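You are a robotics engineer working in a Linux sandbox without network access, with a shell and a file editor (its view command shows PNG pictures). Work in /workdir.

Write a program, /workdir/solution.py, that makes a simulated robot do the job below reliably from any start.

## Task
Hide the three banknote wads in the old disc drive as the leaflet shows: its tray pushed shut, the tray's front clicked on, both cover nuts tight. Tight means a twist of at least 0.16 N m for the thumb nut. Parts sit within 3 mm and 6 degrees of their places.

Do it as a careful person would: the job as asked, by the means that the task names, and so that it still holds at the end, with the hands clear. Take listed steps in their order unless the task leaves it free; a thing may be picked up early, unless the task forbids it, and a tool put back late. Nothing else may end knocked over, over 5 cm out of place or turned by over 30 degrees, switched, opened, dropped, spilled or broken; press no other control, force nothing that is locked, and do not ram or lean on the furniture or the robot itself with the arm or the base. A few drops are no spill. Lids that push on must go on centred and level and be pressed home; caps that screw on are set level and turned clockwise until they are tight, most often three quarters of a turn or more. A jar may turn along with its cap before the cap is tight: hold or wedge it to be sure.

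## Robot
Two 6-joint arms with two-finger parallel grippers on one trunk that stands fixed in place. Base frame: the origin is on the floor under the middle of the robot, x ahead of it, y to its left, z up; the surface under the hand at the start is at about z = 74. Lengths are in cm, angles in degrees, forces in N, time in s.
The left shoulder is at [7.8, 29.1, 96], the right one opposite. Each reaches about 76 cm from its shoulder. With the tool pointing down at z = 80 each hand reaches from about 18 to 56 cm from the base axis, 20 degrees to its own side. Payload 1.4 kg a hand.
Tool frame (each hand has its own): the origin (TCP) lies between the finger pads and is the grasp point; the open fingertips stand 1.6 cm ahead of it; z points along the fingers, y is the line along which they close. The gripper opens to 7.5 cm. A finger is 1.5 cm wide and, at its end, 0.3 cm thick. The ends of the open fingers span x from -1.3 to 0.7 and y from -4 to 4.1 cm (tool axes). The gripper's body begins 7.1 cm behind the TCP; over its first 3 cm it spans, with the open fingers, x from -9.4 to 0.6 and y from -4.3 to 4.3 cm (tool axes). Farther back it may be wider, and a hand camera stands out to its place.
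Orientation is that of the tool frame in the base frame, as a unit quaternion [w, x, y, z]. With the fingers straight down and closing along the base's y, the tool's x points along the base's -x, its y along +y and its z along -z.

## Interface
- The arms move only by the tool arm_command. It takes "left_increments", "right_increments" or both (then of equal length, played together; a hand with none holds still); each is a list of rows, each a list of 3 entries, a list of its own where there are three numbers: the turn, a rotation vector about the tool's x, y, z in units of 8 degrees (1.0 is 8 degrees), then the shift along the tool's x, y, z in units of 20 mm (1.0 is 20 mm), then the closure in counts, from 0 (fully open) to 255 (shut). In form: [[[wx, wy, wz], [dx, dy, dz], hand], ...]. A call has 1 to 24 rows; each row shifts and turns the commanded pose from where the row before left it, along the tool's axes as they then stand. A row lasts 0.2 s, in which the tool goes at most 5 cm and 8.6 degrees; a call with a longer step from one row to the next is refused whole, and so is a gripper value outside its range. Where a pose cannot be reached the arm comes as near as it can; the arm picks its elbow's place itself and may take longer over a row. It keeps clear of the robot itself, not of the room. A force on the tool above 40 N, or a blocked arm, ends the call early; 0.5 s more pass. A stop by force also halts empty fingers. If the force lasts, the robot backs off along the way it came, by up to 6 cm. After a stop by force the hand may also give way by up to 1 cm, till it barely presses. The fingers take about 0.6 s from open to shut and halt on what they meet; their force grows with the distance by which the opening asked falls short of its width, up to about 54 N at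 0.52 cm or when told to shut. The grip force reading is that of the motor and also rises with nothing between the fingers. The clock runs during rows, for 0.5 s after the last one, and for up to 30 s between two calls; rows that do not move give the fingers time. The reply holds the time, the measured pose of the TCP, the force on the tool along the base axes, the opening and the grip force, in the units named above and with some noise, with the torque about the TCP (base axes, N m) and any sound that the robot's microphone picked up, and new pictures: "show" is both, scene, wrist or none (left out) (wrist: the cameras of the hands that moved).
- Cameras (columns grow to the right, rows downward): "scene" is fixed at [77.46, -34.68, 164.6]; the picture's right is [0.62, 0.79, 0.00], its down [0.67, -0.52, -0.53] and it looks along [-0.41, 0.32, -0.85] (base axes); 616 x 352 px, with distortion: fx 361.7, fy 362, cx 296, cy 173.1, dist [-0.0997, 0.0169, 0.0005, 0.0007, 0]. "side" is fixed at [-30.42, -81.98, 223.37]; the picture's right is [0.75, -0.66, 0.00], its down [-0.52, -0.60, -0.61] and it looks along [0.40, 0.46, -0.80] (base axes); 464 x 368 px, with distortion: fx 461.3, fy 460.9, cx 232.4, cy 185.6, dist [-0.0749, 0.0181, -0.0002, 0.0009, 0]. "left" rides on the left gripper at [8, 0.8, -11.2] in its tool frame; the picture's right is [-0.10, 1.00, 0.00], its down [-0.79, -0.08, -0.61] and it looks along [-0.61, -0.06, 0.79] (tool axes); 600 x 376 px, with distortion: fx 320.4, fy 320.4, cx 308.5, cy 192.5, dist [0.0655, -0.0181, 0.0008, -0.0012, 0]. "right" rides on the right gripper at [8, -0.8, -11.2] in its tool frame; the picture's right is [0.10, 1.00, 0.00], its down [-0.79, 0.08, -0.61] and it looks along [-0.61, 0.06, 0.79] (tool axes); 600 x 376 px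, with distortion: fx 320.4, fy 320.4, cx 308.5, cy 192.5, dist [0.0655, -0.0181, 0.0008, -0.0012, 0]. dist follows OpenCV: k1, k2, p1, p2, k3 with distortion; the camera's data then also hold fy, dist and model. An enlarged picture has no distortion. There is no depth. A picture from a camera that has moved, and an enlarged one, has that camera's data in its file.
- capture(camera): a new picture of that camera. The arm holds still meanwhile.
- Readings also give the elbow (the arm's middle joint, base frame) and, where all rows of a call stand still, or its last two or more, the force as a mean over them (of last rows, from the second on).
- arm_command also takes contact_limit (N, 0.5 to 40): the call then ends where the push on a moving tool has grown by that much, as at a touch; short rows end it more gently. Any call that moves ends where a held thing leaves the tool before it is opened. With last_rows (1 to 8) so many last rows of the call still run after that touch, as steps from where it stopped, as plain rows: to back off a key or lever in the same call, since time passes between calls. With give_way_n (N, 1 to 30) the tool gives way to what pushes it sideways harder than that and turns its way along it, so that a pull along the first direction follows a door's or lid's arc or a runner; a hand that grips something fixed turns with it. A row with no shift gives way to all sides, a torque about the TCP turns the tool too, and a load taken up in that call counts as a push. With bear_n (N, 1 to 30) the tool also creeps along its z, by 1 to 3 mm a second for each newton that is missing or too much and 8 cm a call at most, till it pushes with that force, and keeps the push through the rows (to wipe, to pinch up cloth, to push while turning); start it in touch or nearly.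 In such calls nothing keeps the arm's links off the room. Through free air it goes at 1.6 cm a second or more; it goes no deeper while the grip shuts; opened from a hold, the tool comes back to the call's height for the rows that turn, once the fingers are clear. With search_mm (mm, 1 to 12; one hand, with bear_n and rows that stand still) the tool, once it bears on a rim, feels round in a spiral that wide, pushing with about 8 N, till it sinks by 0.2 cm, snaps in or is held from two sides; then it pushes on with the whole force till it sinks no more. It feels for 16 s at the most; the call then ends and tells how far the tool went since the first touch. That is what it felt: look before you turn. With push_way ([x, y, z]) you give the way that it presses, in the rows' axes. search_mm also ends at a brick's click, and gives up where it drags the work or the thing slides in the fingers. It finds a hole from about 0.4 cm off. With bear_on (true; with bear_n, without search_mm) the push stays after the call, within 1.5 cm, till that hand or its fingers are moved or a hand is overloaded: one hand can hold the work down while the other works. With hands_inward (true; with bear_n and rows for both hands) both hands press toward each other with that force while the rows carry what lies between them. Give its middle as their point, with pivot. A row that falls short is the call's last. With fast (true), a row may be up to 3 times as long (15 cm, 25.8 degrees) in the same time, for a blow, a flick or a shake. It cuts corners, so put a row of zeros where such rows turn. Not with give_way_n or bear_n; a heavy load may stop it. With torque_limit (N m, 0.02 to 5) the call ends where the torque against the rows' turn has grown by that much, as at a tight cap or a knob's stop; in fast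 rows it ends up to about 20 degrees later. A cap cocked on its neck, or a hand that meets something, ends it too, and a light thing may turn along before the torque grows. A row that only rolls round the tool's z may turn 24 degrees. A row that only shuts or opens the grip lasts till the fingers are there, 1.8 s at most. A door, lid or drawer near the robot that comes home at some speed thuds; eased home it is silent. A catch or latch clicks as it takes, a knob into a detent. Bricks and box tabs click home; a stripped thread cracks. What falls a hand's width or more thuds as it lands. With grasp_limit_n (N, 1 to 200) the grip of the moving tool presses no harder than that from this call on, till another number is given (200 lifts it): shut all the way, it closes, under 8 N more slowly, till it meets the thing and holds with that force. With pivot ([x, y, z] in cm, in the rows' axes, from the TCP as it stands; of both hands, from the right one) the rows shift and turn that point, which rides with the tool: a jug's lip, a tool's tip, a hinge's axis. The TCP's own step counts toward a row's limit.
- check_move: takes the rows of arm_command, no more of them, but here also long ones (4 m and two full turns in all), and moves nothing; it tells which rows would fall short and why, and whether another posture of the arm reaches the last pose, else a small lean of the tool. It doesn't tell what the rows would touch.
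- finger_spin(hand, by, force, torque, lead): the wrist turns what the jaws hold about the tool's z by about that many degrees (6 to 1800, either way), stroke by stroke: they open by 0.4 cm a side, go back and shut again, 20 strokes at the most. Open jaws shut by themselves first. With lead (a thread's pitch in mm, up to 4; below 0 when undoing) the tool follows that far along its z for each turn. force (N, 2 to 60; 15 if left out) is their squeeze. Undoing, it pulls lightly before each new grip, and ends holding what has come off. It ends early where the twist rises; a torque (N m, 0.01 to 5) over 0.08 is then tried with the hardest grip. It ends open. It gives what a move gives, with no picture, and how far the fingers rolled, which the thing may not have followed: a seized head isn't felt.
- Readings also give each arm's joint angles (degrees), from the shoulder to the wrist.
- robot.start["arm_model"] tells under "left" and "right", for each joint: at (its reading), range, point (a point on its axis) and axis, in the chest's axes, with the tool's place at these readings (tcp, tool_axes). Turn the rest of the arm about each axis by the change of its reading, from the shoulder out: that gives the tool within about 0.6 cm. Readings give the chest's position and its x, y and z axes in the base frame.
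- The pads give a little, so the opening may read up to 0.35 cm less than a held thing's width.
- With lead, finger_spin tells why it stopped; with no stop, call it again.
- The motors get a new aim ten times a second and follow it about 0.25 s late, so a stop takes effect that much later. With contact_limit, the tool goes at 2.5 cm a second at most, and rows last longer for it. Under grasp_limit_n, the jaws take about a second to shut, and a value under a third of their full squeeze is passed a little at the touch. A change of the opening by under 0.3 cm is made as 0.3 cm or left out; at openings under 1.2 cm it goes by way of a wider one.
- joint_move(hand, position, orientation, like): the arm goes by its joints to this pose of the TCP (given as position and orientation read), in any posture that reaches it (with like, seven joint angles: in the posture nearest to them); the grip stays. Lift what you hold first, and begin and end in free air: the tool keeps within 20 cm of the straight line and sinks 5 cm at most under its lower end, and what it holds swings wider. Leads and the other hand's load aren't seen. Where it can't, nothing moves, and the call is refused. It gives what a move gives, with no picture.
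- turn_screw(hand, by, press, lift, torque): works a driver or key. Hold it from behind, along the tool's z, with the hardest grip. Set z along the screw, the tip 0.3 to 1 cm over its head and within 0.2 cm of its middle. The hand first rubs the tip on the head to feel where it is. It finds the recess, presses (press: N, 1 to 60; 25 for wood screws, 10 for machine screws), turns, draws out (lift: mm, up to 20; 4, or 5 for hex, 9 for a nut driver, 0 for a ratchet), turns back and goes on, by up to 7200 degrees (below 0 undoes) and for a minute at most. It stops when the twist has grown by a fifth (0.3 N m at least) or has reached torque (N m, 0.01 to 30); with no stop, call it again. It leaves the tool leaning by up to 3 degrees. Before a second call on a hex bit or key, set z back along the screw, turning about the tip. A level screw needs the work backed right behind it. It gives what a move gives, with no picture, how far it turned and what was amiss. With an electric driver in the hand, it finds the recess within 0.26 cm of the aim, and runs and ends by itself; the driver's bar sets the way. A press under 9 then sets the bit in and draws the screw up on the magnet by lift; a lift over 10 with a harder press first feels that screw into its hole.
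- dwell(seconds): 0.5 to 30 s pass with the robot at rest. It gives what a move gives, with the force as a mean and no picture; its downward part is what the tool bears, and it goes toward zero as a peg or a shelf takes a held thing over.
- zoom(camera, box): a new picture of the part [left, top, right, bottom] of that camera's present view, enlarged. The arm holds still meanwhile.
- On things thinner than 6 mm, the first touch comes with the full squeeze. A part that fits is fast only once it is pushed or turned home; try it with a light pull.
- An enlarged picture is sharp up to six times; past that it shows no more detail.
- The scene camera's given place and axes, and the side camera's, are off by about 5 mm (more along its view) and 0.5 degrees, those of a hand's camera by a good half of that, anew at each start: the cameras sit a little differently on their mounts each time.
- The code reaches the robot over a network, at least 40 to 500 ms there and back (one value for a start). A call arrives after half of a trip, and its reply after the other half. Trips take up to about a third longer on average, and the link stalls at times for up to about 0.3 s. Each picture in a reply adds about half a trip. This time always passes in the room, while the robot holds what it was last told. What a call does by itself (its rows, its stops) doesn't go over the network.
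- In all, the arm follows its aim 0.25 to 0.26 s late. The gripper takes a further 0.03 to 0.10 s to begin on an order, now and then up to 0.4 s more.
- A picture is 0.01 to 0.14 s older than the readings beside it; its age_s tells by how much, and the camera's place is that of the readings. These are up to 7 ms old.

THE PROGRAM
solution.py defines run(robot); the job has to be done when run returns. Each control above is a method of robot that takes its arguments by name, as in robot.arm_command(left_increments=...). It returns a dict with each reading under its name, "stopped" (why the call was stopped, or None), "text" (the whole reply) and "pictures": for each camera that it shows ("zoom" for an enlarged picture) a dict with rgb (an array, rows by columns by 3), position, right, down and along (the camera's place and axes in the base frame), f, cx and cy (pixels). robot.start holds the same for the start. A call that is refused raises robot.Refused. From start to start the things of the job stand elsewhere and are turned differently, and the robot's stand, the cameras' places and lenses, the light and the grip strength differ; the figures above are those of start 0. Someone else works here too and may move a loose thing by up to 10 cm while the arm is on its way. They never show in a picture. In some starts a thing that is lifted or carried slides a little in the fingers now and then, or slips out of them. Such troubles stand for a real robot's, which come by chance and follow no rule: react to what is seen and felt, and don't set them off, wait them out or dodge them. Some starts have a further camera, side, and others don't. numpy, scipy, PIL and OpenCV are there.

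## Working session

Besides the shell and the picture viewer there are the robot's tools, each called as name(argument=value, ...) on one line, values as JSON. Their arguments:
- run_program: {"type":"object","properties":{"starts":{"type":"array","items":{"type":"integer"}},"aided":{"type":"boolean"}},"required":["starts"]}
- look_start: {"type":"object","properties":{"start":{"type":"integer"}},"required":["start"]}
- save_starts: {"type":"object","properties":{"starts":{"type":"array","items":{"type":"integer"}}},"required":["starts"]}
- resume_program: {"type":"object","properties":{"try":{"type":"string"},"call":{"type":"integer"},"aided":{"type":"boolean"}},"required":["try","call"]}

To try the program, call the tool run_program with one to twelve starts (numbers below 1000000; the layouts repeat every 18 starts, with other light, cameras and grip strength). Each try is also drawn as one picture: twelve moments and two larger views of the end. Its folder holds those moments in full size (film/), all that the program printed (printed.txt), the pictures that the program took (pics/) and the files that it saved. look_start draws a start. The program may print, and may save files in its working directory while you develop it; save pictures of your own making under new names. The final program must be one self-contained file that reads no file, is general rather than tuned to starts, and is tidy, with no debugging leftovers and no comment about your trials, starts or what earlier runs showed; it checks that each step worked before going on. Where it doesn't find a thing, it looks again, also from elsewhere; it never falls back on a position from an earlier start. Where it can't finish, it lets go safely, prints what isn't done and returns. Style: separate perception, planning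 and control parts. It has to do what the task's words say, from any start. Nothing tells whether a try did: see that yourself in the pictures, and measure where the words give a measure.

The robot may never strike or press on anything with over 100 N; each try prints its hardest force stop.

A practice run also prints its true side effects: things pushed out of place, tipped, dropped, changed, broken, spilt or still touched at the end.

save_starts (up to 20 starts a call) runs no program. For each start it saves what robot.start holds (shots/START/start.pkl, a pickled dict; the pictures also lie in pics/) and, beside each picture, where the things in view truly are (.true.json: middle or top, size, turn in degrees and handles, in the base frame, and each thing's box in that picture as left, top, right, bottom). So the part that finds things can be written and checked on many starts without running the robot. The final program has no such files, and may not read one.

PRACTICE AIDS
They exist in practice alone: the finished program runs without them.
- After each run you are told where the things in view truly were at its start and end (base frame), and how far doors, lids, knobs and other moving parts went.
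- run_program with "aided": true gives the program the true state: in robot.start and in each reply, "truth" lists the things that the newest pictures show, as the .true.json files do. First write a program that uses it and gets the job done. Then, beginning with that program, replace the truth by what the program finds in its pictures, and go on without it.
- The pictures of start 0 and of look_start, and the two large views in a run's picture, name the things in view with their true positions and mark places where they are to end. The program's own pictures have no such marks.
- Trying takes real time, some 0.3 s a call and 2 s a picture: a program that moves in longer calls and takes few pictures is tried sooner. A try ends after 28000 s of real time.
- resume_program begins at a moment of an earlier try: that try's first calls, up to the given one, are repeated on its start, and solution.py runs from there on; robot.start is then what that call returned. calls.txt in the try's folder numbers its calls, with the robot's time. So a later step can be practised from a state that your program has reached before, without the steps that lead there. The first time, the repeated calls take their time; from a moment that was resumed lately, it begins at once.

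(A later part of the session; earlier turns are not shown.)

```bash
cd /workdir && cat src/g_plan.py src/h_arm.py
```

```text
# ======================================================================================================================
# Planning
# ======================================================================================================================

COMFORT = np.array([10, 10, 35, 8, 10, 12, 8])
PITCHES, COVER_PITCHES = np.arange(-10, 51, 5), np.arange(-20, 36, 5)
FIRST_TURN, TIGHT = -48, 0.16


def front_holds(rest, places):
    """Holds from above on the tray front as it lies in this way, at these places along it."""
    width, _, height = np.ptp(apply(rest, FRONT.corners), axis=0)
    return [(inverse(rest) @ flat_pose(0, y, height - 0.76, yaw), width) for y in places for yaw in (90, 270)]


def make_parts():
    """The loose parts in the leaflet's order."""
    def holds(height, widths, step=90):
        return [(flat_pose(0, 0, height, yaw), widths[yaw // 90 % len(widths)]) for yaw in range(0, 360, step)]

    on_stand = (pose((0, 0, STAND_HEIGHT)),)
    on_handle = [(flat_pose(0, y, 1.6, yaw), 1.82) for y in (0, -2.6, 2.6) for yaw in (90, 270)]
    return [*(Part("thick wad", THICK_WAD, pose((0, y, 0.26)), holds(0.2, (5.08, 6.48)), 15, [(0, 0, 2.2), (0, 0, 0.85)])
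              for y in POCKETS),
            Part("circuit card", CARD, pose((0, -0.6, 1.5)), holds(0.35, (2.8,), 30), 25,
                 [(0, 0.3, 2.8), (0, 0.25, 1.0), (0, 0, 0.95)], on_stand),
            Part("slim wad", SLIM_WAD, pose((0, TRAY_MIDDLE, 3.05)), holds(0.12, (5.08, 6.48)), 15,
                 [(0, 0, 2.0), (0, 0, 0.6)], on_stand),
            Part("tray front", FRONT, flat_pose(0, -10.66, 3.44, -90), front_holds(UPRIGHT, (0,)), 25,
                 [(0, -0.4, 2.3), (0, -0.25, 0.8), (0, 0, 0.75)], (UPRIGHT, FACE_UP, FACE_DOWN, UPSIDE_DOWN), 360),
            Part("cover", COVER, pose((0, 0.12, 3.0)), on_handle, 50, [(-6, 0, 3.2), (0, 0, 3.0), (0, 0, 1.5)], symmetry=360),
            *(Part("thumb nut", NUT, pose((x, y, 4.4)), holds(0.35, (2.3,), 30), 60, [(0, 0, 2.2), (0, 0, 1.25)], symmetry=0)
              for x, y in STUDS)]


def pitched(pitch):
    """The tool leaning by pitch toward +x, with the pads' middle over the origin and its lowest point at height 0."""
    R = turn(y=-pitch) @ DOWN
    lowest = (finger_points(0, 1, FINGER_SECTIONS[:1, 0]) @ R.T)[:, 2].min()
    return pose((-(R @ PAD_MIDDLE)[0], 0, -lowest), R)


def strain(arm, tools):
    """A cost for each tool pose that grows toward the arm's limits, the trunk, the other arm and barred postures."""
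    shape, tools = np.shape(tools)[:-2], np.reshape(tools, (-1, 4, 4))
    joints = arm.filter.joints(tools)
    room = np.c_[arm.kinematics.room(joints), 3 * room_from_trunk(arm.kinematics.forward(joints))]
    cost = (np.maximum(0, 1 - room / COMFORT) ** 2).sum(-1) * 4 + np.where(room.min(-1) < 2, np.inf, 0)
    cost += sum(5 * np.exp(-((joints - posture) ** 2).sum(-1) / 25 ** 2) for posture in arm.barred)
    across = -np.sign(arm.kinematics.points[0, 1]) * apply(inverse(arm.filter.base), tools[:, :3, 3])[:, 1]
    return (cost + (np.maximum(0, across - 8) / 6) ** 2).reshape(shape)


class Grasp:
    """A way for one arm to hold a part: the tool's pose in the part and the width between the pads."""

    def __init__(self, arm, frame, width, pitch):
        self.arm, self.frame, self.width, self.pitch = arm, frame, width, pitch
        self.tool = frame @ pitched(pitch)
        self.cost = (pitch / 28) ** 2 + 0.3 * (width > 6) + 0.3 * abs(frame[1, 3])
        self.wide, self.loose = min(WIDEST, width + 1.5), min(WIDEST, width + 0.8)

    def fits(self, opening):
        return abs(opening + 0.1 - self.width) < 0.4

    def is_free(self, scene, part, place, opening):
        """Whether the gripper has room with the part at this place; its tips may come near the floor."""
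        points = apply(place @ self.tool, gripper_points(opening))
        low = points[:, 2] < points[:, 2].min() + 0.7
        return scene.clearance(points[low], part) > -0.05 and scene.clearance(points[~low], part) > 0.25

    def gets_round(self, scene, part, place):
        """Whether the fingers have room to go round the part at this place, if need be opened less wide."""
        if not self.is_free(scene, part, place, self.wide):
            self.wide = self.loose
        return self.is_free(scene, part, place, self.wide)


class Planner:
    """Chooses grasps, resting places, viewpoints and routes."""

    def __init__(self, arms, scene):
        self.arms, self.scene = arms, scene

    def grasps(self, holds, pitches=PITCHES):
        return [Grasp(arm, frame, width, pitch) for arm in self.arms for frame, width in holds for pitch in pitches]

    def grasps_on(self, part):
        return self.grasps(part.holds, COVER_PITCHES if part.shape is COVER else PITCHES)

    def costs(self, grasps, places):
        """What each grasp costs with the part at each of these places."""
        costs = np.tile([grasp.cost for grasp in grasps], (len(places), 1))
        for arm in self.arms:
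            own = [k for k, grasp in enumerate(grasps) if grasp.arm is arm]
            tools = np.array(places)[:, None] @ np.array([grasps[k].tool for k in own]).reshape(-1, 4, 4)
            costs[:, own] += strain(arm, tools) + np.where(np.isinf(strain(arm, raised(tools, 6))), np.inf, 0)
        return costs

    def leg(self, part, grasps, start, ends, lift=0.0, twist=0.0, onward=0.0):
        """The cheapest way to carry a part from start to one of ends in one grasp: cost, grasp and end.

        The fingers let go lift above the end, after a twist about the vertical. A held part needs no start.
        onward is what each end costs afterwards.
        """
        stations = [ends, np.array(ends) @ flat_pose(0, 0, 0, twist)] + [[start]] * (start is not None)
        costs = sum(self.costs(grasps, places) for places in stations) / 2 + np.reshape(onward, (-1, 1))
        for end, k in zip(*np.unravel_index(np.argsort(costs, axis=None), costs.shape)):
            grasp = grasps[k]
            if np.isinf(costs[end, k]):
                break
            if ((start is None or grasp.gets_round(self.scene, part, start))
                    and grasp.is_free(self.scene, part, raised(ends[end], lift), grasp.loose)):
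                return costs[end, k], grasp, ends[end]
        return np.inf, None, None

    def bare_places(self, part, yaws, margin=2.0):
        """Places on the board where the part could lie with room round it."""
        cells = grid(np.arange(-30.0, 30), np.arange(-55.0, 55))
        bare = (abs(self.scene.surface(cells, part)) < 0.05).reshape(60, 110)
        half = abs(part.shape.corners).max(0)
        footprint = grid(*(np.linspace(-r, r, int(2 * r) + 2) for r in half[:2] + margin), [0])
        places = []
        for x, y, yaw in grid(np.arange(-15.0, 9, 2), np.arange(-39.0, 34, 2), yaws):
            row, column = np.round(apply(flat_pose(x + 30, y + 55, 0, yaw), footprint)[:, :2]).astype(int).T
            if bare[row.clip(0, 59), column.clip(0, 109)].all():
                places.append(flat_pose(x, y, 0, yaw))
        return places

    def transfer(self, part):
        """The next carry toward a part's goal: a grasp, and the goal or a place on the board to change the grasp."""
        grasps, goals = self.grasps_on(part), part.goals(yaw_of(part.pose))
        ending = self.ending(part)
        cost, grasp, place = self.leg(part, grasps, part.pose, goals, *ending)
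        if cost > 3:
            rest = pose((0, 0, -part.shape.corners[:, 2].min()))
            stops = [stop @ rest for stop in self.bare_places(part, range(0, 360, 30) if part.symmetry else (0,))]
            there = self.costs(grasps, stops) / 2 if stops else np.zeros((0, len(grasps)))
            totals = 2 + ((there + self.costs(grasps, [part.pose]) / 2).min(1)
                          + (there + self.costs(grasps, goals).min(0)).min(1))
            for k in np.argsort(totals)[:8]:
                if totals[k] < cost:
                    first, second = self.leg(part, grasps, part.pose, [stops[k]]), self.leg(part, grasps, stops[k], goals, *ending)
                    if first[1] is not None and second[0] + 1 < cost:
                        return first[1], stops[k], False
        return grasp, place, True

    def goal_in_hand(self, part):
        """The goal that a held part can be taken to in its present grasp, or None."""
        if tilt_of(part.grasp.frame) > 45 or part.is_unsure():
            return None
        goals = part.goals(yaw_of(part.holder.tool @ part.pose))
        cost, _, goal = self.leg(part, [part.grasp], None, goals, *self.ending(part))
        return goal if cost < 10 and np.isfinite(strain(part.holder, goal @ inverse(part.pose))) else None

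    def place_aside(self, part):
        """A place on the board where a held part can be laid down."""
        rest = pose(R=part.rest_at(inverse(part.grasp.frame))[:3, :3])
        rest = raised(rest, -apply(rest, part.shape.corners)[:, 2].min())
        places = [place @ rest for place in self.bare_places(part, range(0, 360, 30))]
        if not places:
            return None
        grasps = self.grasps_on(part)
        onward = (self.costs(grasps, places) / 2 + self.costs(grasps, part.goals()).min(0)).min(1)
        return self.leg(part, [part.grasp], None, places, onward=np.minimum(onward, 8))[2]

    @staticmethod
    def ending(part):
        return 0.4 * (part.shape is FRONT), FIRST_TURN * (part.shape is NUT)

    def poke(self, places, headings):
        """The best way to touch these places, one after the other, with shut fingers."""
        grasps = self.grasps([(flat_pose(0, 0, 0, heading), 0.0) for heading in headings])
        return grasps[self.costs(grasps, places).sum(0).argmin()]

    def turn_over(self, front):
        """How to give the lying front a quarter turn: two hands' grasps, and its place in the air as it changes hands.

        Where it lies too awkwardly for that, only a grasp to lay it elsewhere is returned.
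        """
        def costs(grasps):
            tools = in_base[:, None] @ np.array([grasp.tool for grasp in grasps])
            outward = -tools[..., 1, 2] * [np.sign(grasp.arm.kinematics.points[0, 1]) for grasp in grasps]
            return np.where((outward > 0.35) & (tools[..., 2, 2] < -0.45), self.costs(grasps, places), np.inf)

        rest, pitches = front.rest_at(front.pose), np.arange(-10, 31, 10)
        gives = [grasp for grasp in self.grasps(front_holds(rest, (-5.3, 5.3)), pitches)
                 if grasp.gets_round(self.scene, front, front.pose)]
        takes = self.grasps(front_holds(FACE_UP if rest is UPSIDE_DOWN else UPRIGHT, (0,)), pitches)
        in_base = np.array([flat_pose(x, y, 87, yaw) @ pose(R=turn(y=tilt) @ rest[:3, :3]) for x, y, yaw, tilt
                            in grid((28, 34, 40), (-6, 0, 6), np.arange(0, 360, 15), (-52, -38, 38, 52))])
        places = self.arms[0].filter.base @ in_base
        if gives:
            totals = (costs(gives) + self.costs(gives, [front.pose]))[:, :, None] + costs(takes)[:, None]
            for row, k, m in zip(*np.unravel_index(np.argsort(totals, axis=None)[:3000], totals.shape)):
                if np.isfinite(totals[row, k, m]) and self.can_meet((gives[k], takes[m]), places[row]):
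                    return gives[k], takes[m], places[row]
        grasps = self.grasps(front_holds(rest, (0, -2.7, 2.7, -5.3, 5.3)))
        return self.leg(front, grasps, front.pose, [raised(front.pose, 5)])[1], None, None

    def can_meet(self, grasps, place):
        """Whether two hands have room to come at a part in this place, and to draw back from it."""
        first, second = (apply(place @ grasp.tool, gripper_points(grasp.wide + 1)) for grasp in grasps)
        return (grasps[0].arm is not grasps[1].arm and np.linalg.norm(first[:, None] - second, axis=2).min() > 2
                and all(strain(grasp.arm, place @ grasp.tool @ pose((0, 0, -10))) < 4 for grasp in grasps)
                and self.scene.clearance(np.vstack([first, second])) > 1.9)

    def stroke(self, nut):
        """A grasp on a nut that stands on its stud, the heading to start from and how far to turn in one go."""
        grasps, headings = self.grasps(nut.holds[:1]), np.arange(180, -181, -10)
        places = [nut.goal @ flat_pose(0, 0, 0, heading) for heading in headings]
        costs = self.costs(grasps, places)
        for row, k in zip(*np.nonzero(np.isfinite(costs))):
            if not grasps[k].is_free(self.scene, nut, places[row], grasps[k].wide):
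                costs[row, k] = np.inf
        cost, first, count, k = min((costs[first:first + count + 1, k].max() + 20 / count, first, count, k)
                                    for first in range(len(headings) - 3) for k in range(len(grasps))
                                    for count in range(3, min(16, len(headings) - first)))
        return (grasps[k], headings[first], 10 * count) if np.isfinite(cost) else (None, None, None)

    def viewpoint(self, points, eye, arms=None):
        """An arm and a tool pose with its camera at eye, from which these points are seen clear of the fingers."""
        angles = grid(np.arange(-165, 180, 15), np.arange(-20, 51, 7), (-24, -12, 0, 12, 24))
        tools = np.array([pose(eye, turn(z=yaw) @ turn(y=-pitch) @ turn(x=roll) @ DOWN) @ pose(-CAMERA_PLACE)
                          for yaw, pitch, roll in angles])
        x, y, z = np.moveaxis((np.array(points) - eye) @ tools[:, :3, :3], -1, 0)
        ahead, aside = np.degrees(np.arctan2(-x, z)), np.degrees(np.arctan2(y, np.hypot(x, z)))
        hidden = (np.maximum(0, abs(ahead - 21) - 9) / 3) ** 2 + (np.maximum(0, abs(aside) - 28) / 4) ** 2
        costs = hidden.mean(1) + ((angles[:, 1:] / 35) ** 2).sum(1)
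        options = [(cost, arm, tool) for arm in arms or self.arms for cost, tool in zip(costs + strain(arm, tools), tools)]
        for cost, arm, tool in sorted(options, key=lambda option: option[0]):
            if cost < 15 and self.scene.clearance(apply(tool, gripper_points(WIDEST))) > 1.5:
                return arm, tool
        return None, None

    def route(self, arm, target, load=None):
        """Tool poses to target that keep the gripper and its load above all that stands between."""
        points = gripper_points(arm.opening)
        if load is not None:
            points = np.vstack([points, load.body().corners()])
        start = arm.tool
        sweep = np.vstack([apply(tool, points)[:, :2] for tool in (start, target)])
        height = max(body.corners()[:, 2].max() for body in self.scene.near(sweep, 4, load) + [Body(BOARD)]) + 1.5

        def clear(tool):
            return raised(tool, max(0.0, height - apply(tool, points)[:, 2].min()))

        for _ in range(5):
            first, last = arm.filter.joints(np.array([clear(start), clear(target)]))
            across = [clear(arm.filter.tool(joints)) for joints in np.linspace(first, last, int(abs(last - first).max() / 4) + 2)]
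            if room_from_trunk(arm.kinematics.forward(arm.filter.joints(np.array(across)))).min() > 0.6:
                break
            height += 2.5
        return line(start, across[0]) + across[1:] + line(across[-1], target)

# ======================================================================================================================
# Control
# ======================================================================================================================

class Mishap(Exception):
    """Something went otherwise than planned; the step is taken up again from what is then seen."""


class Arm:
    """Moves one arm along joint paths and knows where its tool truly is.

    Each joint's aim leads by the joint's friction, and by a bias that is learnt in free air and takes up a load.
    """

    PLAY = np.array([0.36, 0.85, 0.6, 0.37, 0.42, 0.38])
    ONSET = np.array([0.18, 0.05, 0.19, 0.22, 0.13, 0.15])
    EFFORT = np.array([0.24, 0.1, 0.24, 0.09, 0.07, 0.03])
    WEIGHTS = np.array([1, 1, 0.6, 0.14, 0.14, 0.2])
    STIFFNESS = np.radians([80, 80, 80, 40, 10, 10])

    def __init__(self, robot, name, world):
        start = robot.start
        chest = pose(start["chest position"], np.transpose(start["chest axes"]))
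        self.robot, self.name = robot, name
        self.kinematics = Kinematics(start["arm_model"][name], chest)
        self.filter = PoseFilter(self.kinematics, inverse(world))
        self.snapped, self.barred = False, []
        self._read(start)
        self.aim, self.bias, self.closure = self.joints, np.zeros(6), 0

    def _read(self, reply):
        w, *vector = reply[self.name + "_orientation"]
        self.read_pose = pose(reply[self.name + "_position"], Rotation.from_quat([*vector, w]).as_matrix())
        self.joints = self.kinematics.solve(self.read_pose)
        self.opening, self.reply = reply[self.name + "_opening"], reply
        self.snapped |= "snap" in str(reply.get("heard"))

    @property
    def lean(self):
        return np.clip((self.aim - self.bias - self.joints) / self.PLAY, -1, 1)

    @property
    def tool(self):
        return self.filter.tool(self.joints, self.lean)

    def jacobian(self, point=(0, 0, 0)):
        """The motion of a point of the tool, along the world's axes, for one degree of each joint."""
        return adjoint(pose(R=self.tool[:3, :3]) @ pose(-np.array(point))) @ self.kinematics.jacobian(self.joints)

    def send(self, aims, pace=1.0, **options):
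        """Commands these joint aims one after the other."""
        if np.min(aims, axis=0)[2] < min(self.kinematics.straight_elbow + 7, self.aim[2] - 1):
            raise self.impasse("the pose is out of reach")
        poses = [self.kinematics.forward(self.aim)]
        for aim in np.clip(aims, *(self.kinematics.limits + (0.7, -0.7)).T):
            twist = twist_between(poses[-1], self.kinematics.forward(aim))
            count = int(max(np.linalg.norm(twist[:3]) / 3.5, np.linalg.norm(twist[3:]) / 7) / pace) + 1
            poses += list(self.kinematics.forward(np.linspace(self.aim, aim, count + 1)[1:]))
            self.aim = aim
        twists = [twist_between(a, b) for a, b in zip(poses, poses[1:])]
        rows = [[list(twist[3:] / 8), list(twist[:3] / 2), self.closure] for twist in twists]
        for first in range(0, len(rows), 24):
            self._read(self.robot.arm_command(**{self.name + "_increments": rows[first:first + 24]}, **options))
            if self.reply["stopped"] or "out of reach" in self.reply["text"]:
                self.aim, self.bias = self.joints, np.zeros(6)
                raise Mishap(self.reply["stopped"]) if self.reply["stopped"] else self.impasse("the arm fell short")

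    def impasse(self, reason):
        """A mishap that makes later plans keep away from the present posture."""
        self.barred.append(self.joints)
        return Mishap(reason)

    def lead(self, step):
        """How far ahead of a joint its aim must lie for it to make this step."""
        return self.bias + self.PLAY * np.tanh(step / self.ONSET)

    def _adapt(self, wanted):
        self.bias = np.clip(self.bias + 0.25 * np.clip(wanted - self.joints, -1, 1), -2, 2)

    def follow(self, tools, pace=1.0, free=True, **options):
        """Goes through these tool poses; free tells that nothing is touched at their end."""
        postures = self.filter.joints(np.array(tools))
        aims, drift = [], 0.0
        for step, posture in zip(np.diff(np.vstack([self.joints, postures]), axis=0), postures):
            drift = 0.5 * drift + step
            aims.append(posture + self.lead(drift))
        self.send(aims, pace, **options)
        if free:
            self._adapt(postures[-1])

    def glide(self, target, pace=1.0):
        self.follow(line(self.tool, target, 1.5 * pace), pace)

    def nudge(self, offset, wrench=np.zeros(6)):
        """A small move along the world's axes with a force (N) and a torque (N m). Returns the posture meant."""
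        J = self.jacobian()
        weighted = J * self.WEIGHTS[:, None]
        effort = self.EFFORT * np.exp(-np.linalg.norm(offset * self.WEIGHTS) / 0.4)
        step = np.linalg.solve(weighted.T @ weighted + np.diag(effort ** 2 + 1e-6), weighted.T @ (offset * self.WEIGHTS))
        torques = self.jacobian(PAD_MIDDLE).T @ np.r_[np.degrees(wrench[:3]) / 100, wrench[3:]]
        wanted = self.joints + step
        self.send([wanted + self.lead(step) + torques / self.STIFFNESS])
        return wanted

    @staticmethod
    def aside(offset, radius):
        """How far an offset moves the rim of a thing with this radius sideways."""
        return np.hypot(np.hypot(*offset[:2]), radius * np.radians(offset[5]))

    def settle(self, target, within=0.06, radius=3.0, tries=10):
        """Brings the tool to a nearby pose, as closely as it can in so many tries."""
        if np.linalg.norm(offset_between(self.tool, target)[:2]) > 2:
            self.glide(target, 0.5)
        bias = self.bias
        for count in range(11):
            offset = offset_between(self.tool, target)
            upright = abs(offset[2]) + radius * np.radians(np.hypot(*offset[3:5]))
            if self.aside(offset, radius) < within and upright < 2.2 * within:
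                return
            if count >= tries and np.linalg.norm(offset[:3]) < 0.45:
                return
            if np.linalg.norm(offset[:2]) > 2.5:
                break
            offset[2] = max(offset[2], 0.7 * offset[2] - 0.15)
            self._adapt(self.nudge(offset))
        self.bias = bias
        self.relax()
        raise self.impasse("the hand does not get where it should be")

    def lower(self, target, radius, within=0.08):
        """Sinks toward target in short steps, each only while over it, till it is there or blocked.

        Returns the height that is left.
        """
        stalls, side_push = 0, np.zeros(6)
        for count in range(24):
            offset = offset_between(self.tool, target)
            if offset[2] > -0.03 or stalls >= 5:
                break
            over = self.aside(offset, radius) < within * 1.04 ** count
            if stalls:
                side_push[:2] = np.clip(0.7 * side_push[:2] + 6 * offset[:2], -3, 3)
            offset[2] = max(offset[2] - 0.05, -0.3 if over or stalls else -0.02)
            height = self.tool[2, 3]
            self.nudge(offset, side_push * (stalls > 0))
            if self.tool[2, 3] < height - 0.08:
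                stalls = 0
            elif offset[2] < -0.05:
                stalls += 1
        return self.tool[2, 3] - target[2, 3]

    def push(self, target, way, most, stride=0.5):
        """Pushes toward target along a way, harder while nothing yields, up to most newtons or a snap.

        Returns the distance that is left.
        """
        force, way, snapped = 0.0, np.array(way, float), self.snapped
        for _ in range(80):
            offset = offset_between(self.tool, target)
            left = offset[:3] @ way
            if left < 0.03 or force > most or self.snapped != snapped:
                break
            step = min(left, stride)
            offset[:3] -= way * (left - step)
            self.nudge(offset, np.r_[way * force, 0, 0, 0])
            gone = left - offset_between(self.tool, target)[:3] @ way
            force = max(0.0, force + (1.0 + 0.12 * force) * np.clip(1 - gone / step, -1, 1))
        return left

    def bear(self, target, sink, press, torque=0.0):
        """Steps toward target in all but height, sinking a little, pressing down and twisting clockwise."""
        offset = offset_between(self.tool, target)
        offset[2] = -sink
        self.nudge(offset, np.array([0, 0, -press, 0, 0, -torque]))

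    def is_tied(self):
        """Whether what the hand holds stays down under a light pull."""
        start = self.tool
        for pull in (0, 1.5, 2.5, 3):
            self.bear(start, -0.13, -pull)
            if self.tool[2, 3] > start[2, 3] + 0.35:
                return False
        return True

    def turn_against(self, tools, torque):
        """Goes through these tool poses till the twist against them has grown by torque. Returns whether it did."""
        try:
            self.follow(tools, free=False, torque_limit=torque)
        except Mishap:
            return True
        return self.twist_about(apply(self.tool, PAD_MIDDLE)) > torque + 0.1

    def wring(self, point, enough):
        """Twists clockwise about the vertical through point, harder and harder. Returns the twist that is withstood."""
        start, angle, twists = self.tool, 0.0, [0.0, 0.0]
        for torque in np.minimum(np.arange(0.25, 0.8, 0.03), 0.55):
            self.bear(flat_pose(*point, angle - 1) @ pose(-point) @ start, 0.02, 2, torque)
            angle = offset_between(start, self.tool)[5]
            twists.append(self.twist_about(point))
            if np.mean(twists[-3:]) > enough or angle < -45:
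                break
        return np.mean(twists[-3:])

    def twist_about(self, point):
        """The torque on the tool about the vertical through this point."""
        force, torque = (np.array(self.reply[self.name + kind]) for kind in ("_contact_force", "_wrist_torque"))
        return torque[2] + np.cross(self.tool[:3, 3] - point, self.filter.base[:3, :3] @ force)[2] / 100

    def relax(self):
        self.send([self.joints + self.bias])

    def open(self, opening):
        self.closure = int(np.clip(round(255 * (1 - opening / WIDEST)), 0, 255))
        self.send([self.aim])

    def shut(self, squeeze):
        self.closure = 255
        self.send([self.aim], grasp_limit_n=squeeze)

    def picture(self):
        """A picture from the hand's camera, with fresh readings. The joints' leads are eased so that none slips later."""
        self.send([self.aim - 0.5 * self.lean * self.PLAY], show="wrist")
        return self.reply["pictures"][self.name]
```

```bash
cd /workdir && cat src/a_base.py src/b_shape.py src/e_filter.py; cat exp/debug.py exp/drop.py; cat dev.py show.py t_refind.py
```

```text
"""Hides three banknote wads in an old disc drive and closes it up, step by step as the leaflet shows.

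Parts of this file: geometry, models, perception, planning, control, the job.
Lengths are in cm and angles in degrees. The world frame has its origin on the parts board under the middle of
the drive; y runs from the tray to the studs and z points up.
"""
import itertools

import cv2
import numpy as np
from scipy.spatial.transform import Rotation


# ======================================================================================================================
# Geometry
# ======================================================================================================================

UP = np.array([0.0, 0.0, 1.0])
DOWN = np.diag([-1.0, 1.0, -1.0])
SIDES = (-1, 1)
CORNERS = list(itertools.product(SIDES, SIDES))


def turn(x=0.0, y=0.0, z=0.0):
    return cv2.Rodrigues(np.radians([x, y, z]).astype(float))[0]


def turn_vector(R):
    return np.degrees(Rotation.from_matrix(R).as_rotvec())


def pose(p=(0, 0, 0), R=None):
    T = np.eye(4)
    T[:3, 3] = p
    if R is not None:
        T[:3, :3] = R
    return T


def flat_pose(x, y, z, yaw=0.0):
    return pose((x, y, z), turn(z=yaw))


def inverse(T):
    return pose(-T[:3, :3].T @ T[:3, 3], T[:3, :3].T)


def apply(T, points):
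    return np.asarray(points, float) @ T[:3, :3].T + T[:3, 3]


def moved(T, twist):
    """T after a small shift and turn along its own axes."""
    return T @ pose(twist[:3], turn(*twist[3:]))


def twist_between(A, B):
    D = inverse(A) @ B
    return np.r_[D[:3, 3], turn_vector(D[:3, :3])]


def shifted(T, by):
    return pose(by) @ T


def raised(T, by):
    return shifted(T, UP * by)


def offset_between(A, B):
    """Shift and turn from A to B along the world's axes."""
    return np.r_[B[:3, 3] - A[:3, 3], turn_vector(B[:3, :3] @ A[:3, :3].T)]


def line(A, B, stride=1.5):
    """Poses on the straight way from A to B, without A."""
    twist = twist_between(A, B)
    count = int(max(np.linalg.norm(twist[:3]), np.linalg.norm(twist[3:]) / 3) / stride) + 1
    return [moved(A, twist * (k + 1) / count) for k in range(count)]


def unit(v):
    return v / np.maximum(np.linalg.norm(v, axis=-1, keepdims=True), 1e-9)


def wrap(angle, period=360.0):
    return (angle + period / 2) % period - period / 2


def yaw_of(T):
    """Heading of a thing, taken from its y axis."""
    return np.degrees(np.arctan2(-T[0, 1], T[1, 1]))


def tilt_of(T):
    return np.degrees(np.arccos(np.clip(T[2, 2], -1, 1)))


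def spread(shift, angle):
    """Covariance of a twist with these standard deviations."""
    return np.diag(np.r_[np.broadcast_to(shift, 3), np.broadcast_to(angle, 3)] ** 2.0)


def adjoint(T):
    """Maps a twist along the axes of T to the same motion along the axes of T's parent."""
    A = np.zeros((6, 6))
    A[:3, :3] = A[3:, 3:] = T[:3, :3]
    A[:3, 3:] = np.radians(np.cross(T[:3, 3], T[:3, :3].T).T)
    return A


def grid(*axes):
    return np.stack(np.meshgrid(*axes, indexing="ij"), -1).reshape(-1, len(axes))


def spiral(number, pitch):
    """The level offset for a try with this number; the tries fill a growing disc evenly."""
    return turn(z=137.5 * number) @ (pitch * np.sqrt(number), 0, 0)


def steps(reach, step):
    count = int(np.ceil(reach / step))
    return np.arange(-count, count + 1) * step

# ======================================================================================================================
# Models
# ======================================================================================================================

HOLE, BLACK, STEEL, BRIGHT = (8, 8, 8), (36, 37, 38), (135, 138, 142), (200, 203, 206)
BLUE, WOOD, TABLE = (66, 94, 130), (180, 138, 88), (142, 144, 148)
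BEIGE, WHITE, BRASS = (172, 168, 160), (215, 212, 200), (120, 92, 32)
GREEN, NOTE_GREEN, NOTE_YELLOW = (42, 112, 70), (165, 195, 125), (225, 222, 160)


class Shape:
    """Coloured boxes and upright cylinders, less upright bores."""

    def __init__(self, boxes=(), cylinders=(), bores=()):
        self.low = np.array([[min(r) for r in b[:3]] for b in boxes], float).reshape(-1, 3)
        self.high = np.array([[max(r) for r in b[:3]] for b in boxes], float).reshape(-1, 3)
        self.cylinders = np.array([(x, y, r, *z) for x, y, r, z, _ in cylinders], float).reshape(-1, 5)
        self.bores = np.array([(x, y, r, *z) for x, y, r, z in bores], float).reshape(-1, 5)
        self.colours = np.array([part[-1] for part in (*boxes, *cylinders)], float)
        self._sample_edges()
        self.corners = grid(*np.c_[self.points.min(0), self.points.max(0)])

    def _sample_edges(self):
        rows, axes = [], np.eye(3)
        for low, high in zip(self.low, self.high):
            size, middle = high - low, (high + low) / 2
            for along in range(3):
                if size[along] < 0.25:
                    continue
                a, b = (along + 1) % 3, (along + 2) % 3
                count = int(np.clip(np.sqrt(size[along]) * 5 - 1.4, 1, 60) + size[along] / 2)
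                for sa, sb, t in itertools.product((-1, 1), (-1, 1), (np.arange(count) + 1) / (count + 1) - 0.5):
                    point = middle + size * (axes[along] * t + (axes[a] * sa + axes[b] * sb) / 2)
                    rows.append((point, axes[along] * size[along] / count, axes[a] * sa, axes[b] * sb))
        for rings, side in ((self.cylinders, 1), (self.bores, -1)):
            for x, y, r, z0, z1 in rings:
                count = int(np.sqrt(r) * 8) * 4
                stride = max(0.2, 2 * np.pi * r / count)
                for angle in np.arange(count) * 2 * np.pi / count:
                    out = np.array([np.cos(angle), np.sin(angle), 0])
                    for z, cap in ((z0, -UP), (z1, UP)):
                        rows.append(((x, y, z) + out * r, np.cross(UP, out) * stride, out * side, cap))
        self.points, self.strides, self.face_a, self.face_b = (np.array(column, float) for column in zip(*rows))

    def outline(self, eye):
        """Points on the outline of each part as seen from eye, the stride along it and the way out of the part."""
        sight = eye - self.points
        facing_a, facing_b = (sight * self.face_a).sum(1) > 0, (sight * self.face_b).sum(1) > 0
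        keep = facing_a != facing_b
        points, strides, outs = [self.points[keep]], [self.strides[keep]], [(self.face_a + self.face_b)[keep]]
        for x, y, r, z0, z1 in self.cylinders:
            toward = eye[:2] - (x, y)
            if z1 - z0 > 0.35 and np.hypot(*toward) > 1.5 * r:
                count = int((z1 - z0) / 0.25)
                for side in (-1, 1):
                    angle = np.arctan2(toward[1], toward[0]) + side * np.arccos(r / np.hypot(*toward))
                    out = np.array([np.cos(angle), np.sin(angle), 0])
                    points.append((x, y, 0) + out * r + np.outer(np.linspace(z0, z1, count + 2)[1:-1], UP))
                    strides.append(np.tile(UP * 0.25, (count, 1)))
                    outs.append(np.tile(out, (count, 1)))
        return np.vstack(points), np.vstack(strides), np.vstack(outs)

    @staticmethod
    def _through_rings(rings, eye, rays):
        offset, rays = eye[:2] - rings[:, :2], rays.astype(float)
        a = (rays[:, :2] ** 2).sum(1)[:, None] + 1e-12
        b = rays[:, :2] @ offset.T
        square = b * b - a * ((offset ** 2).sum(1) - rings[:, 2] ** 2)
        root = np.sqrt(np.maximum(square, 0))
        z0, z1 = (rings[:, 3] - eye[2]) / rays[:, 2:], (rings[:, 4] - eye[2]) / rays[:, 2:]
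        enter = np.maximum((-b - root) / a, np.minimum(z0, z1))
        return np.where(square > 0, enter, np.inf), np.minimum((-b + root) / a, np.maximum(z0, z1))

    def cast(self, eye, rays):
        """Distance to the first surface along each ray, and its colour."""
        rays = np.where(abs(rays) < 1e-7, 1e-7, rays).astype(np.float32)
        enter, leave = -np.inf, np.inf
        for axis in range(3):
            a = np.float32(self.low[:, axis] - eye[axis]) / rays[:, axis, None]
            b = np.float32(self.high[:, axis] - eye[axis]) / rays[:, axis, None]
            enter, leave = np.maximum(enter, np.minimum(a, b)), np.minimum(leave, np.maximum(a, b))
        rings = self._through_rings(self.cylinders, eye, rays)
        enter, leave = np.hstack([enter, rings[0]]), np.hstack([leave, rings[1]])
        for start, end in zip(*(t.T[:, :, None] for t in self._through_rings(self.bores, eye, rays))):
            enter = np.where((enter > start - 1e-3) & (enter < end), end + 1e-3, enter)
        depth = np.where((enter < leave) & (enter > 0), enter, np.inf)
        return depth.min(1), self.colours[depth.argmin(1)]

    def distance(self, points):
        """Signed distance from each point to the shape, measured along the axes."""
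        def to_rings(rings):
            aside = np.linalg.norm(points[:, None, :2] - rings[:, :2], axis=2) - rings[:, 2]
            return np.maximum(aside, np.maximum(rings[:, 3] - points[:, 2:], points[:, 2:] - rings[:, 4]))

        to_boxes = np.maximum(self.low - points[:, None], points[:, None] - self.high).max(2)
        nearest = np.hstack([to_boxes, to_rings(self.cylinders)]).min(1)
        return np.maximum(nearest, -to_rings(self.bores + (0, 0, 0, 0, 9)).min(1, initial=np.inf))


class PoseFilter:
    """Learns from the pictures where a hand truly is, given what its motors read.

    The state holds the base's place in the world, a twist at the tool, and for each joint an offset, a gain,
    a sag under weight, a play, and a leftover that is forgotten as the arm moves on.
    """

    SPREAD = np.concatenate([(1.2, 1.2, 0.2, 0.1, 0.1, 1.0), (0.08, 0.08, 0.08, 0.25, 0.25, 0.25),
                             (1.5, 2, 2, 2.5, 2.5, 2.5), [0.7] * 6, (0.01, 0.15, 0.25, 0.5, 0.5, 0.5),
                             [0.12] * 6, (0.12, 0.12, 0.15, 0.25, 0.25, 0.25)])
    USUAL = np.array([0.0, 45, 80, 50, 90, 0])
    MEMORY = 40.0
    NOISE = spread(0.015, 0.06)

    def __init__(self, kinematics, base):
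        self.kinematics, self.base = kinematics, base
        self.state, self.doubt = np.zeros(len(self.SPREAD)), np.diag(self.SPREAD ** 2)
        self.last = self.USUAL

    def _terms(self, joints, lean):
        kept = np.exp(-np.linalg.norm(joints - self.last, axis=-1, keepdims=True) / self.MEMORY)
        terms = (1.0, (joints - self.USUAL) / 57, self.kinematics.weight_torques(joints), lean, kept)
        return np.stack(np.broadcast_arrays(*terms), -2)

    def _errors(self, joints, lean):
        return (self._terms(joints, lean) * self.state[12:].reshape(-1, 6)).sum(-2)

    def tool(self, joints, lean=0.0):
        """The tool's true pose in the world. lean tells which way each joint last moved."""
        in_base = self.kinematics.forward(joints + self._errors(joints, lean))
        return moved(self.base, self.state[:6]) @ in_base @ moved(np.eye(4), self.state[6:12])

    def joints(self, tool, lean=0.0):
        """The readings at which the tool truly has this pose."""
        in_base = inverse(moved(self.base, self.state[:6])) @ tool @ inverse(moved(np.eye(4), self.state[6:12]))
        true = self.kinematics.solve(in_base)
        return true - self._errors(true - self._errors(true, lean), lean)

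    def expect(self, joints, lean):
        """Moves the filter on to this posture. Returns the tool's pose and its covariance."""
        kept = np.r_[np.ones(len(self.state) - 6), self._terms(joints, lean)[-1]]
        self.state = self.state * kept
        self.doubt = self.doubt * np.outer(kept, kept) + np.diag((1 - kept ** 2) * self.SPREAD ** 2)
        self.last = joints
        true = joints + self._errors(joints, lean)
        J = self.kinematics.jacobian(true)
        self.H = np.hstack([adjoint(inverse(self.kinematics.forward(true))), np.eye(6),
                            *(J * term for term in self._terms(joints, lean))])
        self.expected = self.tool(joints, lean), self.H @ self.doubt @ self.H.T + self.NOISE
        return self.expected

    def follow_board(self, motion, shift, yaw):
        """Takes in that the world has moved by about this much."""
        self.base = inverse(motion) @ self.base
        self.doubt[:6, :6] += spread((shift, shift, 0), (0, 0, yaw))

    def learn(self, tool, doubt):
        """Takes in the pose and covariance that a picture made of the expected ones."""
        expected, prior = self.expected
        gain = self.doubt @ self.H.T @ np.linalg.inv(prior)
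        self.state = self.state + gain @ twist_between(expected, tool)
        self.doubt = self.doubt - gain @ (prior - doubt) @ gain.T



import pickle as _pickle, traceback as _tb, base64 as _b64, time as _time
np.set_printoptions(suppress=True, precision=2, linewidth=200)
LOG, _D = [], {'depth': 0, 'rec': None, 'job': None, 'base': 0, 'check': {}}
class _Recorder:
    def __init__(self, robot): self._r = robot; self.start = robot.start; self.Refused = robot.Refused; self.calls = []
    def __getattr__(self, name):
        def call(**kw):
            r = getattr(self._r, name)(**kw); self.calls.append((name, kw, r))
            if r.get('stopped'): _say('STOPPED', r['stopped'])
            if r.get('heard'): _say('SOUND', r.get('heard')); _print(_n(), r.get('heard'))
            if 'out of reach' in r['text']: _say('SHORT', [l for l in r['text'].split('\n') if 'out of reach' in l])
            return r
        return call
def _n(): return _D['base'] + len(_D['rec'].calls)
_LOGF = open('log.txt', 'w'); _print = print
def print(*a):
    _print(*a, file=_LOGF); _LOGF.flush()
    if not str(a[0]).startswith('====='): _print(_n(), *[str(x)[-700:] for x in a])
def _say(*a): _print('%4d' % _n(), '  ' * _D['depth'], *a, file=_LOGF)
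def _fmt(x):
    if isinstance(x, Part): return x.name
    if isinstance(x, Arm): return x.name
    if isinstance(x, Grasp): return f'<{x.arm.name} p{x.pitch} h{yaw_of(x.tool):.0f} w{x.width}>'
    if isinstance(x, np.ndarray) and x.shape == (4, 4): return f'[{x[0,3]:.2f} {x[1,3]:.2f} {x[2,3]:.2f} y{yaw_of(x):.1f} t{tilt_of(x):.1f}]'
    if isinstance(x, (float, np.floating)): return f'{x:.2f}'
    if isinstance(x, (tuple, list)): return '(' + ' '.join(map(_fmt, x[:6 if len(x) < 9 else 1])) + ')'
    if isinstance(x, np.ndarray) and x.size > 12: return '..'
    if isinstance(x, np.ndarray): return str(x).replace('\n', '')
    if isinstance(x, (View, Scene)): return type(x).__name__
    return str(x)
def _trace(cls, name, before=True, extra=None):
    f = getattr(cls, name, None) if cls else globals().get(name)
    if f is None: return
    def g(*a, **k):
        args = ' '.join(_fmt(x) for x in (a[1:] if cls else a)); n0 = _n()
        if before: _say(name, args)
        _D['depth'] += 1
        try: r = f(*a, **k)
        finally: _D['depth'] -= 1
        if not before or r is not None: _say(name, '' if before else args, '->', _fmt(r), f'({_n() - n0})', extra(*a) if extra else '')
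        return r
    if cls: setattr(cls, name, g)
    else: globals()[name] = g
for _name in [k for k, v in vars(Job).items() if callable(v) and not isinstance(v, staticmethod) and k not in ('__init__', 'steps', 'look', 'load', 'travel', 'park', 'spot', 'persist', 'view_round')]: _trace(Job, _name)
_off = lambda arm, T, *a: offset_between(arm.tool, T)
for _name in ('settle', 'lower', 'push'): _trace(Arm, _name, False, _off)
_trace(Arm, 'is_tied', False); _trace(Arm, 'wring', False, lambda arm, p, *a: 'twist %.2f' % arm.twist_about(p)); _trace(Arm, 'turn_against', False, lambda arm, *a: 'twist %.2f' % arm.twist_about(apply(arm.tool, PAD_MIDDLE)))
_trace(Arm, 'shut', False, lambda arm, *a: (arm.opening, arm.reply[arm.name + '_grip_force']))
_trace(Planner, 'transfer', False); _trace(Planner, 'turn_over', False); _trace(Planner, 'place_aside', False); _trace(Planner, 'stroke', False); _trace(None, 'find', False, lambda v, p, *a: (_fmt(p.pose), p.tone)); _trace(None, 'find_tray', False); _trace(None, 'find_in_air', False)
_look = Eye.look
_note = Eye._note
def _note2(self, part, body):
    _note(self, part, body)
    if body.seen: _D['notes'].append((self.scene.parts.index(part), body.pose, body.held, body.match, body.seen))
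Eye._note = _note2
def _look2(self, picture):
    _D['notes'] = []; before = self.arm.tool; ok = _look(self, picture); v = self.view
    txt = ' '.join(f"{self.scene.parts[i].name.split()[-1]}{'*' * h}:{m:.2f}/{s:.0f}" + (_fmt(v.carrier @ T if h else T) if h or self.scene.parts[i] is _D.get('part') else '') for i, T, h, m, s in _D['notes'])
    _say('look', self.arm.name, f'{self.match:.2f}' + '' if ok else 'FAILED %.2f' % self.match, offset_between(before, v.carrier), txt)
    LOG.append(dict(n=_n(), k=len(_D['rec'].calls) - 1, arm=self.arm.name, carrier=v.carrier, mount=self.mount, opening=self.arm.opening, notes=_D['notes'], tray=self.scene.tray_out, ok=ok, joints=self.arm.joints, aim=self.arm.aim))
    return ok
Eye.look = _look2
_pick = Job.pick
def _pick2(self, part, *a): _D['part'] = part; return _pick(self, part, *a)
Job.pick = _pick2
_send = Arm.send
def _send2(self, aims, *a, **k):
    r = _send(self, aims, *a, **k); _D.setdefault('path', []).append((_n(), self.name, self.tool, self.joints, self.aim, self.opening)); return r
Arm.send = _send2
def _state(job):
    return dict(n=_n(), start=_D['start'], world=job.world, parked=[a.name for a in job.parked], tray=job.scene.tray_out, stands=[b.pose for b in job.scene.stands],
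                arms=[dict(f=(a.filter.state, a.filter.doubt, a.filter.last), mount=job.eyes[a].mount, v={k: v for k, v in vars(a).items() if k not in ('robot', 'kinematics', 'filter', 'reply')}) for a in job.arms],
                parts=[{k: getattr(p, k) for k in ('pose', 'doubt', 'tone', 'seen', 'missed', 'inspected')} for p in job.scene.parts])
_init, _steps = Job.__init__, Job.steps
def _init2(self, robot):
    S = globals().get('RESUME')
    if S is None:
        _D['start'] = {k: v for k, v in dict(robot.start).items() if k not in ('pictures', 'text', 'truth')}
        return _init(self, robot)
    S = _pickle.loads(_b64.b64decode(S)); _D['base'] = S['n']; robot.start = _D['start'] = S['start']; _D['skip'] = S['step']
    self.scene = Scene(make_parts()); self.world = S['world']; self.scene.tray_out = S['tray']; self.robot = robot
    self.arms = [Arm(robot, n, self.world) for n in ('left', 'right')]; self.eyes = {}
    for a, s in zip(self.arms, S['arms']):
        a.filter.state, a.filter.doubt, a.filter.last = s['f']; vars(a).update(s['v'])
        e = self.eyes[a] = Eye.__new__(Eye); e.other = self.arms[a is self.arms[0]]; e.arm, e.scene, e.mount, e.view, e.match = a, self.scene, s['mount'], None, 0.0
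    for p, s in zip(self.scene.parts, S['parts']): vars(p).update(s)
    self.scene.stands = [Body(sh, T) for sh, T in zip((p.stand().shape for p in self.scene.parts[2:4]), S['stands'])] if S['stands'] else []
    self.planner = Planner(self.arms, self.scene); self.parked = {a for a in self.arms if a.name in S['parked']}
def _steps2(self):
    def wrapped(k, name, f):
        def g():
            _D['check'].setdefault(k, dict(_state(self), step=k)); print('=====', k, name, 'call', _n(), 'cpu %.0f' % _time.process_time()); f()
        return name, g
    return [wrapped(k, *s) for k, s in enumerate(_steps(self)) if _D.get('skip', 0) <= k <= globals().get('LAST', 99) and k not in globals().get('SKIP', ())]
Job.__init__, Job.steps = _init2, _steps2
_inner_run = run
def run(robot):
    rec = _D['rec'] = _Recorder(robot)
    try: _inner_run(rec)
    except Exception: print(_tb.format_exc())
    print('end', _n(), 'cpu %.0f' % _time.process_time())
    _pickle.dump(dict(start=dict(robot.start), calls=rec.calls, log=LOG, check=_D['check'], path=_D.get('path'), base=_D['base']), open('rec.pkl', 'wb'))

# development only: lets go of each part once or twice in mid carry, skips the running down of the nuts, goes on after failures
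_rng = {}
_drops = {}
_travel0 = Job.travel
def _truth(job, part):
    for name, kw, r in job.robot.calls[::-1][:1]:
        key = {'thick wad': 'green', 'circuit card': 'card', 'slim wad': 'slim', 'tray front': 'front', 'cover': 'cover', 'thumb nut': 'nut'}[part.name]
        for t in r.get('truth') or []:
            if key in t['name'] and 'centre' in t:
                p = apply(inverse(job.world), t['centre']) if 'O' not in _rng else np.array(t['centre']) - _rng['O']
                _say('TRUTH', t['name'], p, 'yaw', t.get('yaw', 0) + 90, 'tilt', t.get('tilt'))
def _travel1(self, arm, target, alone=True):
    part = self.load(arm)
    if 'r' not in _rng:
        _rng['r'] = np.random.default_rng(int(abs(self.world[0, 3] * 1e4)) + globals().get('SEED', 0))
        for t in self.robot.start.get('truth') or []:
            if t['name'] == 'old disc drive': _rng['O'] = np.r_[t['centre'][:2], 74.8]
    k = self.scene.parts.index(part) if part else None
    if part is None or _drops.get(k, 0) >= DROPS.get(k, 0) or _rng['r'].random() > 0.75: return _travel0(self, arm, target, alone)
    _drops[k] = _drops.get(k, 0) + 1
    for other in self.arms:
        if other is not arm and alone: self.park(other)
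    self.parked.discard(arm)
    route = self.planner.route(arm, target, part); n = max(1, int(len(route) * (1 - _rng['r'].random() ** 1.3)))
    arm.follow(route[:n]); _say('DROP', part.name, _fmt(arm.tool @ part.pose)); _print(_n(), 'DROP', part.name, _fmt(arm.tool @ part.pose))
    arm.closure = int(255 * (1 - min(WIDEST, part.grasp.width + 1.6) / WIDEST)); arm.follow(route[n:n + 2] or [route[-1]]); arm.send([arm.aim])
    arm.reply['stopped'] = 'the held thing left the tool'
    raise Mishap('test drop')
Job.travel = _travel1
_recover0 = Job.recover
def _recover1(self, part):
    try: _recover0(self, part)
    finally: _truth(self, part)
Job.recover = _recover1
Job.run_down = lambda self, nut: None
_persist0 = Job.persist
def _persist1(self, step):
    try: return _persist0(self, step)
    except Unfinished as e:
        print('FAILED STEP', e)
        if globals().get('HALT'): raise
        self.regroup()
Job.persist = _persist1
import glob,pickle,time,json,sys
for _f in sorted(glob.glob('/workdir/src/*.py')): exec(compile(open(_f).read(),_f,'exec'))
from vw import sheet,bright
np.set_printoptions(suppress=True,precision=2,linewidth=220)
def start(s): return pickle.load(open(f'/workdir/shots/{s}/start.pkl','rb'))
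def read_pose(r,h):
    q=r[h+'_orientation'];return pose(r[h+'_position'],Rotation.from_quat([*q[1:],q[0]]).as_matrix())
def overlay(view,bodies,others=(),s=1,mask=True):
    im=(255*(np.clip(view.rgb,0,255)/255)**.6)
    if mask: im[view.usable==0]*=np.array([1,.8,.8])
    im=cv2.resize(im.astype(np.uint8),None,fx=s,fy=s,interpolation=cv2.INTER_CUBIC)
    scene=[b for b in (*bodies,*others) if b.shape is not None]
    for b in bodies:
        e=b.edges(view,scene)
        px,n,w=e.in_picture(view);t,_,f=e.search(view,1.5)
        for a,b_,c,ww in zip(px,t,f,w):
            ok=c>.3*ww and np.linalg.norm(a-b_)<1.2
            cv2.circle(im,tuple(np.round(((a+.5)*s-.5)*8).astype(int)),7,(0,255,0) if ok else (255,0,0),-1,cv2.LINE_AA,3)
    return im
def truth(s):
    T={}
    for f in glob.glob(f'/workdir/shots/{s}/pics/*.true.json'):
        for t in json.load(open(f))['things']: T[(t['name'],tuple(t['centre']))]=t
    return list(T.values())
# show.py run [call numbers of looks...] : overlay sheet v/a.png
from dev import *
import argparse
ap=argparse.ArgumentParser();ap.add_argument('run');ap.add_argument('n',nargs='*',type=int);ap.add_argument('-s',type=float,default=1);ap.add_argument('-c',type=int,default=3);ap.add_argument('-b',nargs=4,type=int);ap.add_argument('-p',action='store_true')
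A=ap.parse_args()
R=pickle.load(open(f'runs/{A.run}/rec.pkl','rb'));ims=[];names=[];P=make_parts()
for L in R['log']:
    if L['n'] not in A.n: continue
    pic=(R['calls'][L['k']][2] if L['k']>=0 else R['start'])['pictures'][L['arm']]
    v=View(pic,L['carrier'],L['mount']);v.hide_gripper(L['opening']);S=Scene([]);S.tray_out=L['tray']
    im=overlay(v,[] if A.p else S.fixed()+[Body(P[i].shape,T,held=h) for i,T,h,m,s in L['notes']],s=A.s,mask=not A.p)
    if A.b: b=(np.array(A.b)*A.s).astype(int);im=im[b[1]:b[3],b[0]:b[2]]
    ims.append(im);names.append(L['n'])
sheet(ims,min(A.c,len(ims)),names=names)
# t_refind.py run part_index n... : rerun find on the looks n of a run
from dev import *
R=pickle.load(open(f'runs/{sys.argv[1]}/rec.pkl','rb'));S=Scene(make_parts());part=S.parts[int(sys.argv[2])]
for L in R['log']:
    if L['n'] not in map(int,sys.argv[3:]): continue
    pic=(R['calls'][L['k']][2] if L['k']>=0 else R['start'])['pictures'][L['arm']]
    v=View(pic,L['carrier'],L['mount']);v.hide_gripper(L['opening']);S.tray_out=L['tray']
    for i,T,h,m,s in L['notes']:
        if S.parts[i] is not part and not h: S.parts[i].pose=T
    t=time.time();b=search(v,part,S,np.array((-3.5,-3.)),(20,42),5.5)
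    print(L['n'],L['arm'],None if b is None else (b.pose[:3,3],round(yaw_of(b.pose)),round(tilt_of(b.pose)),round(b.match,2),round(b.evidence,1)),round(time.time()-t))
```

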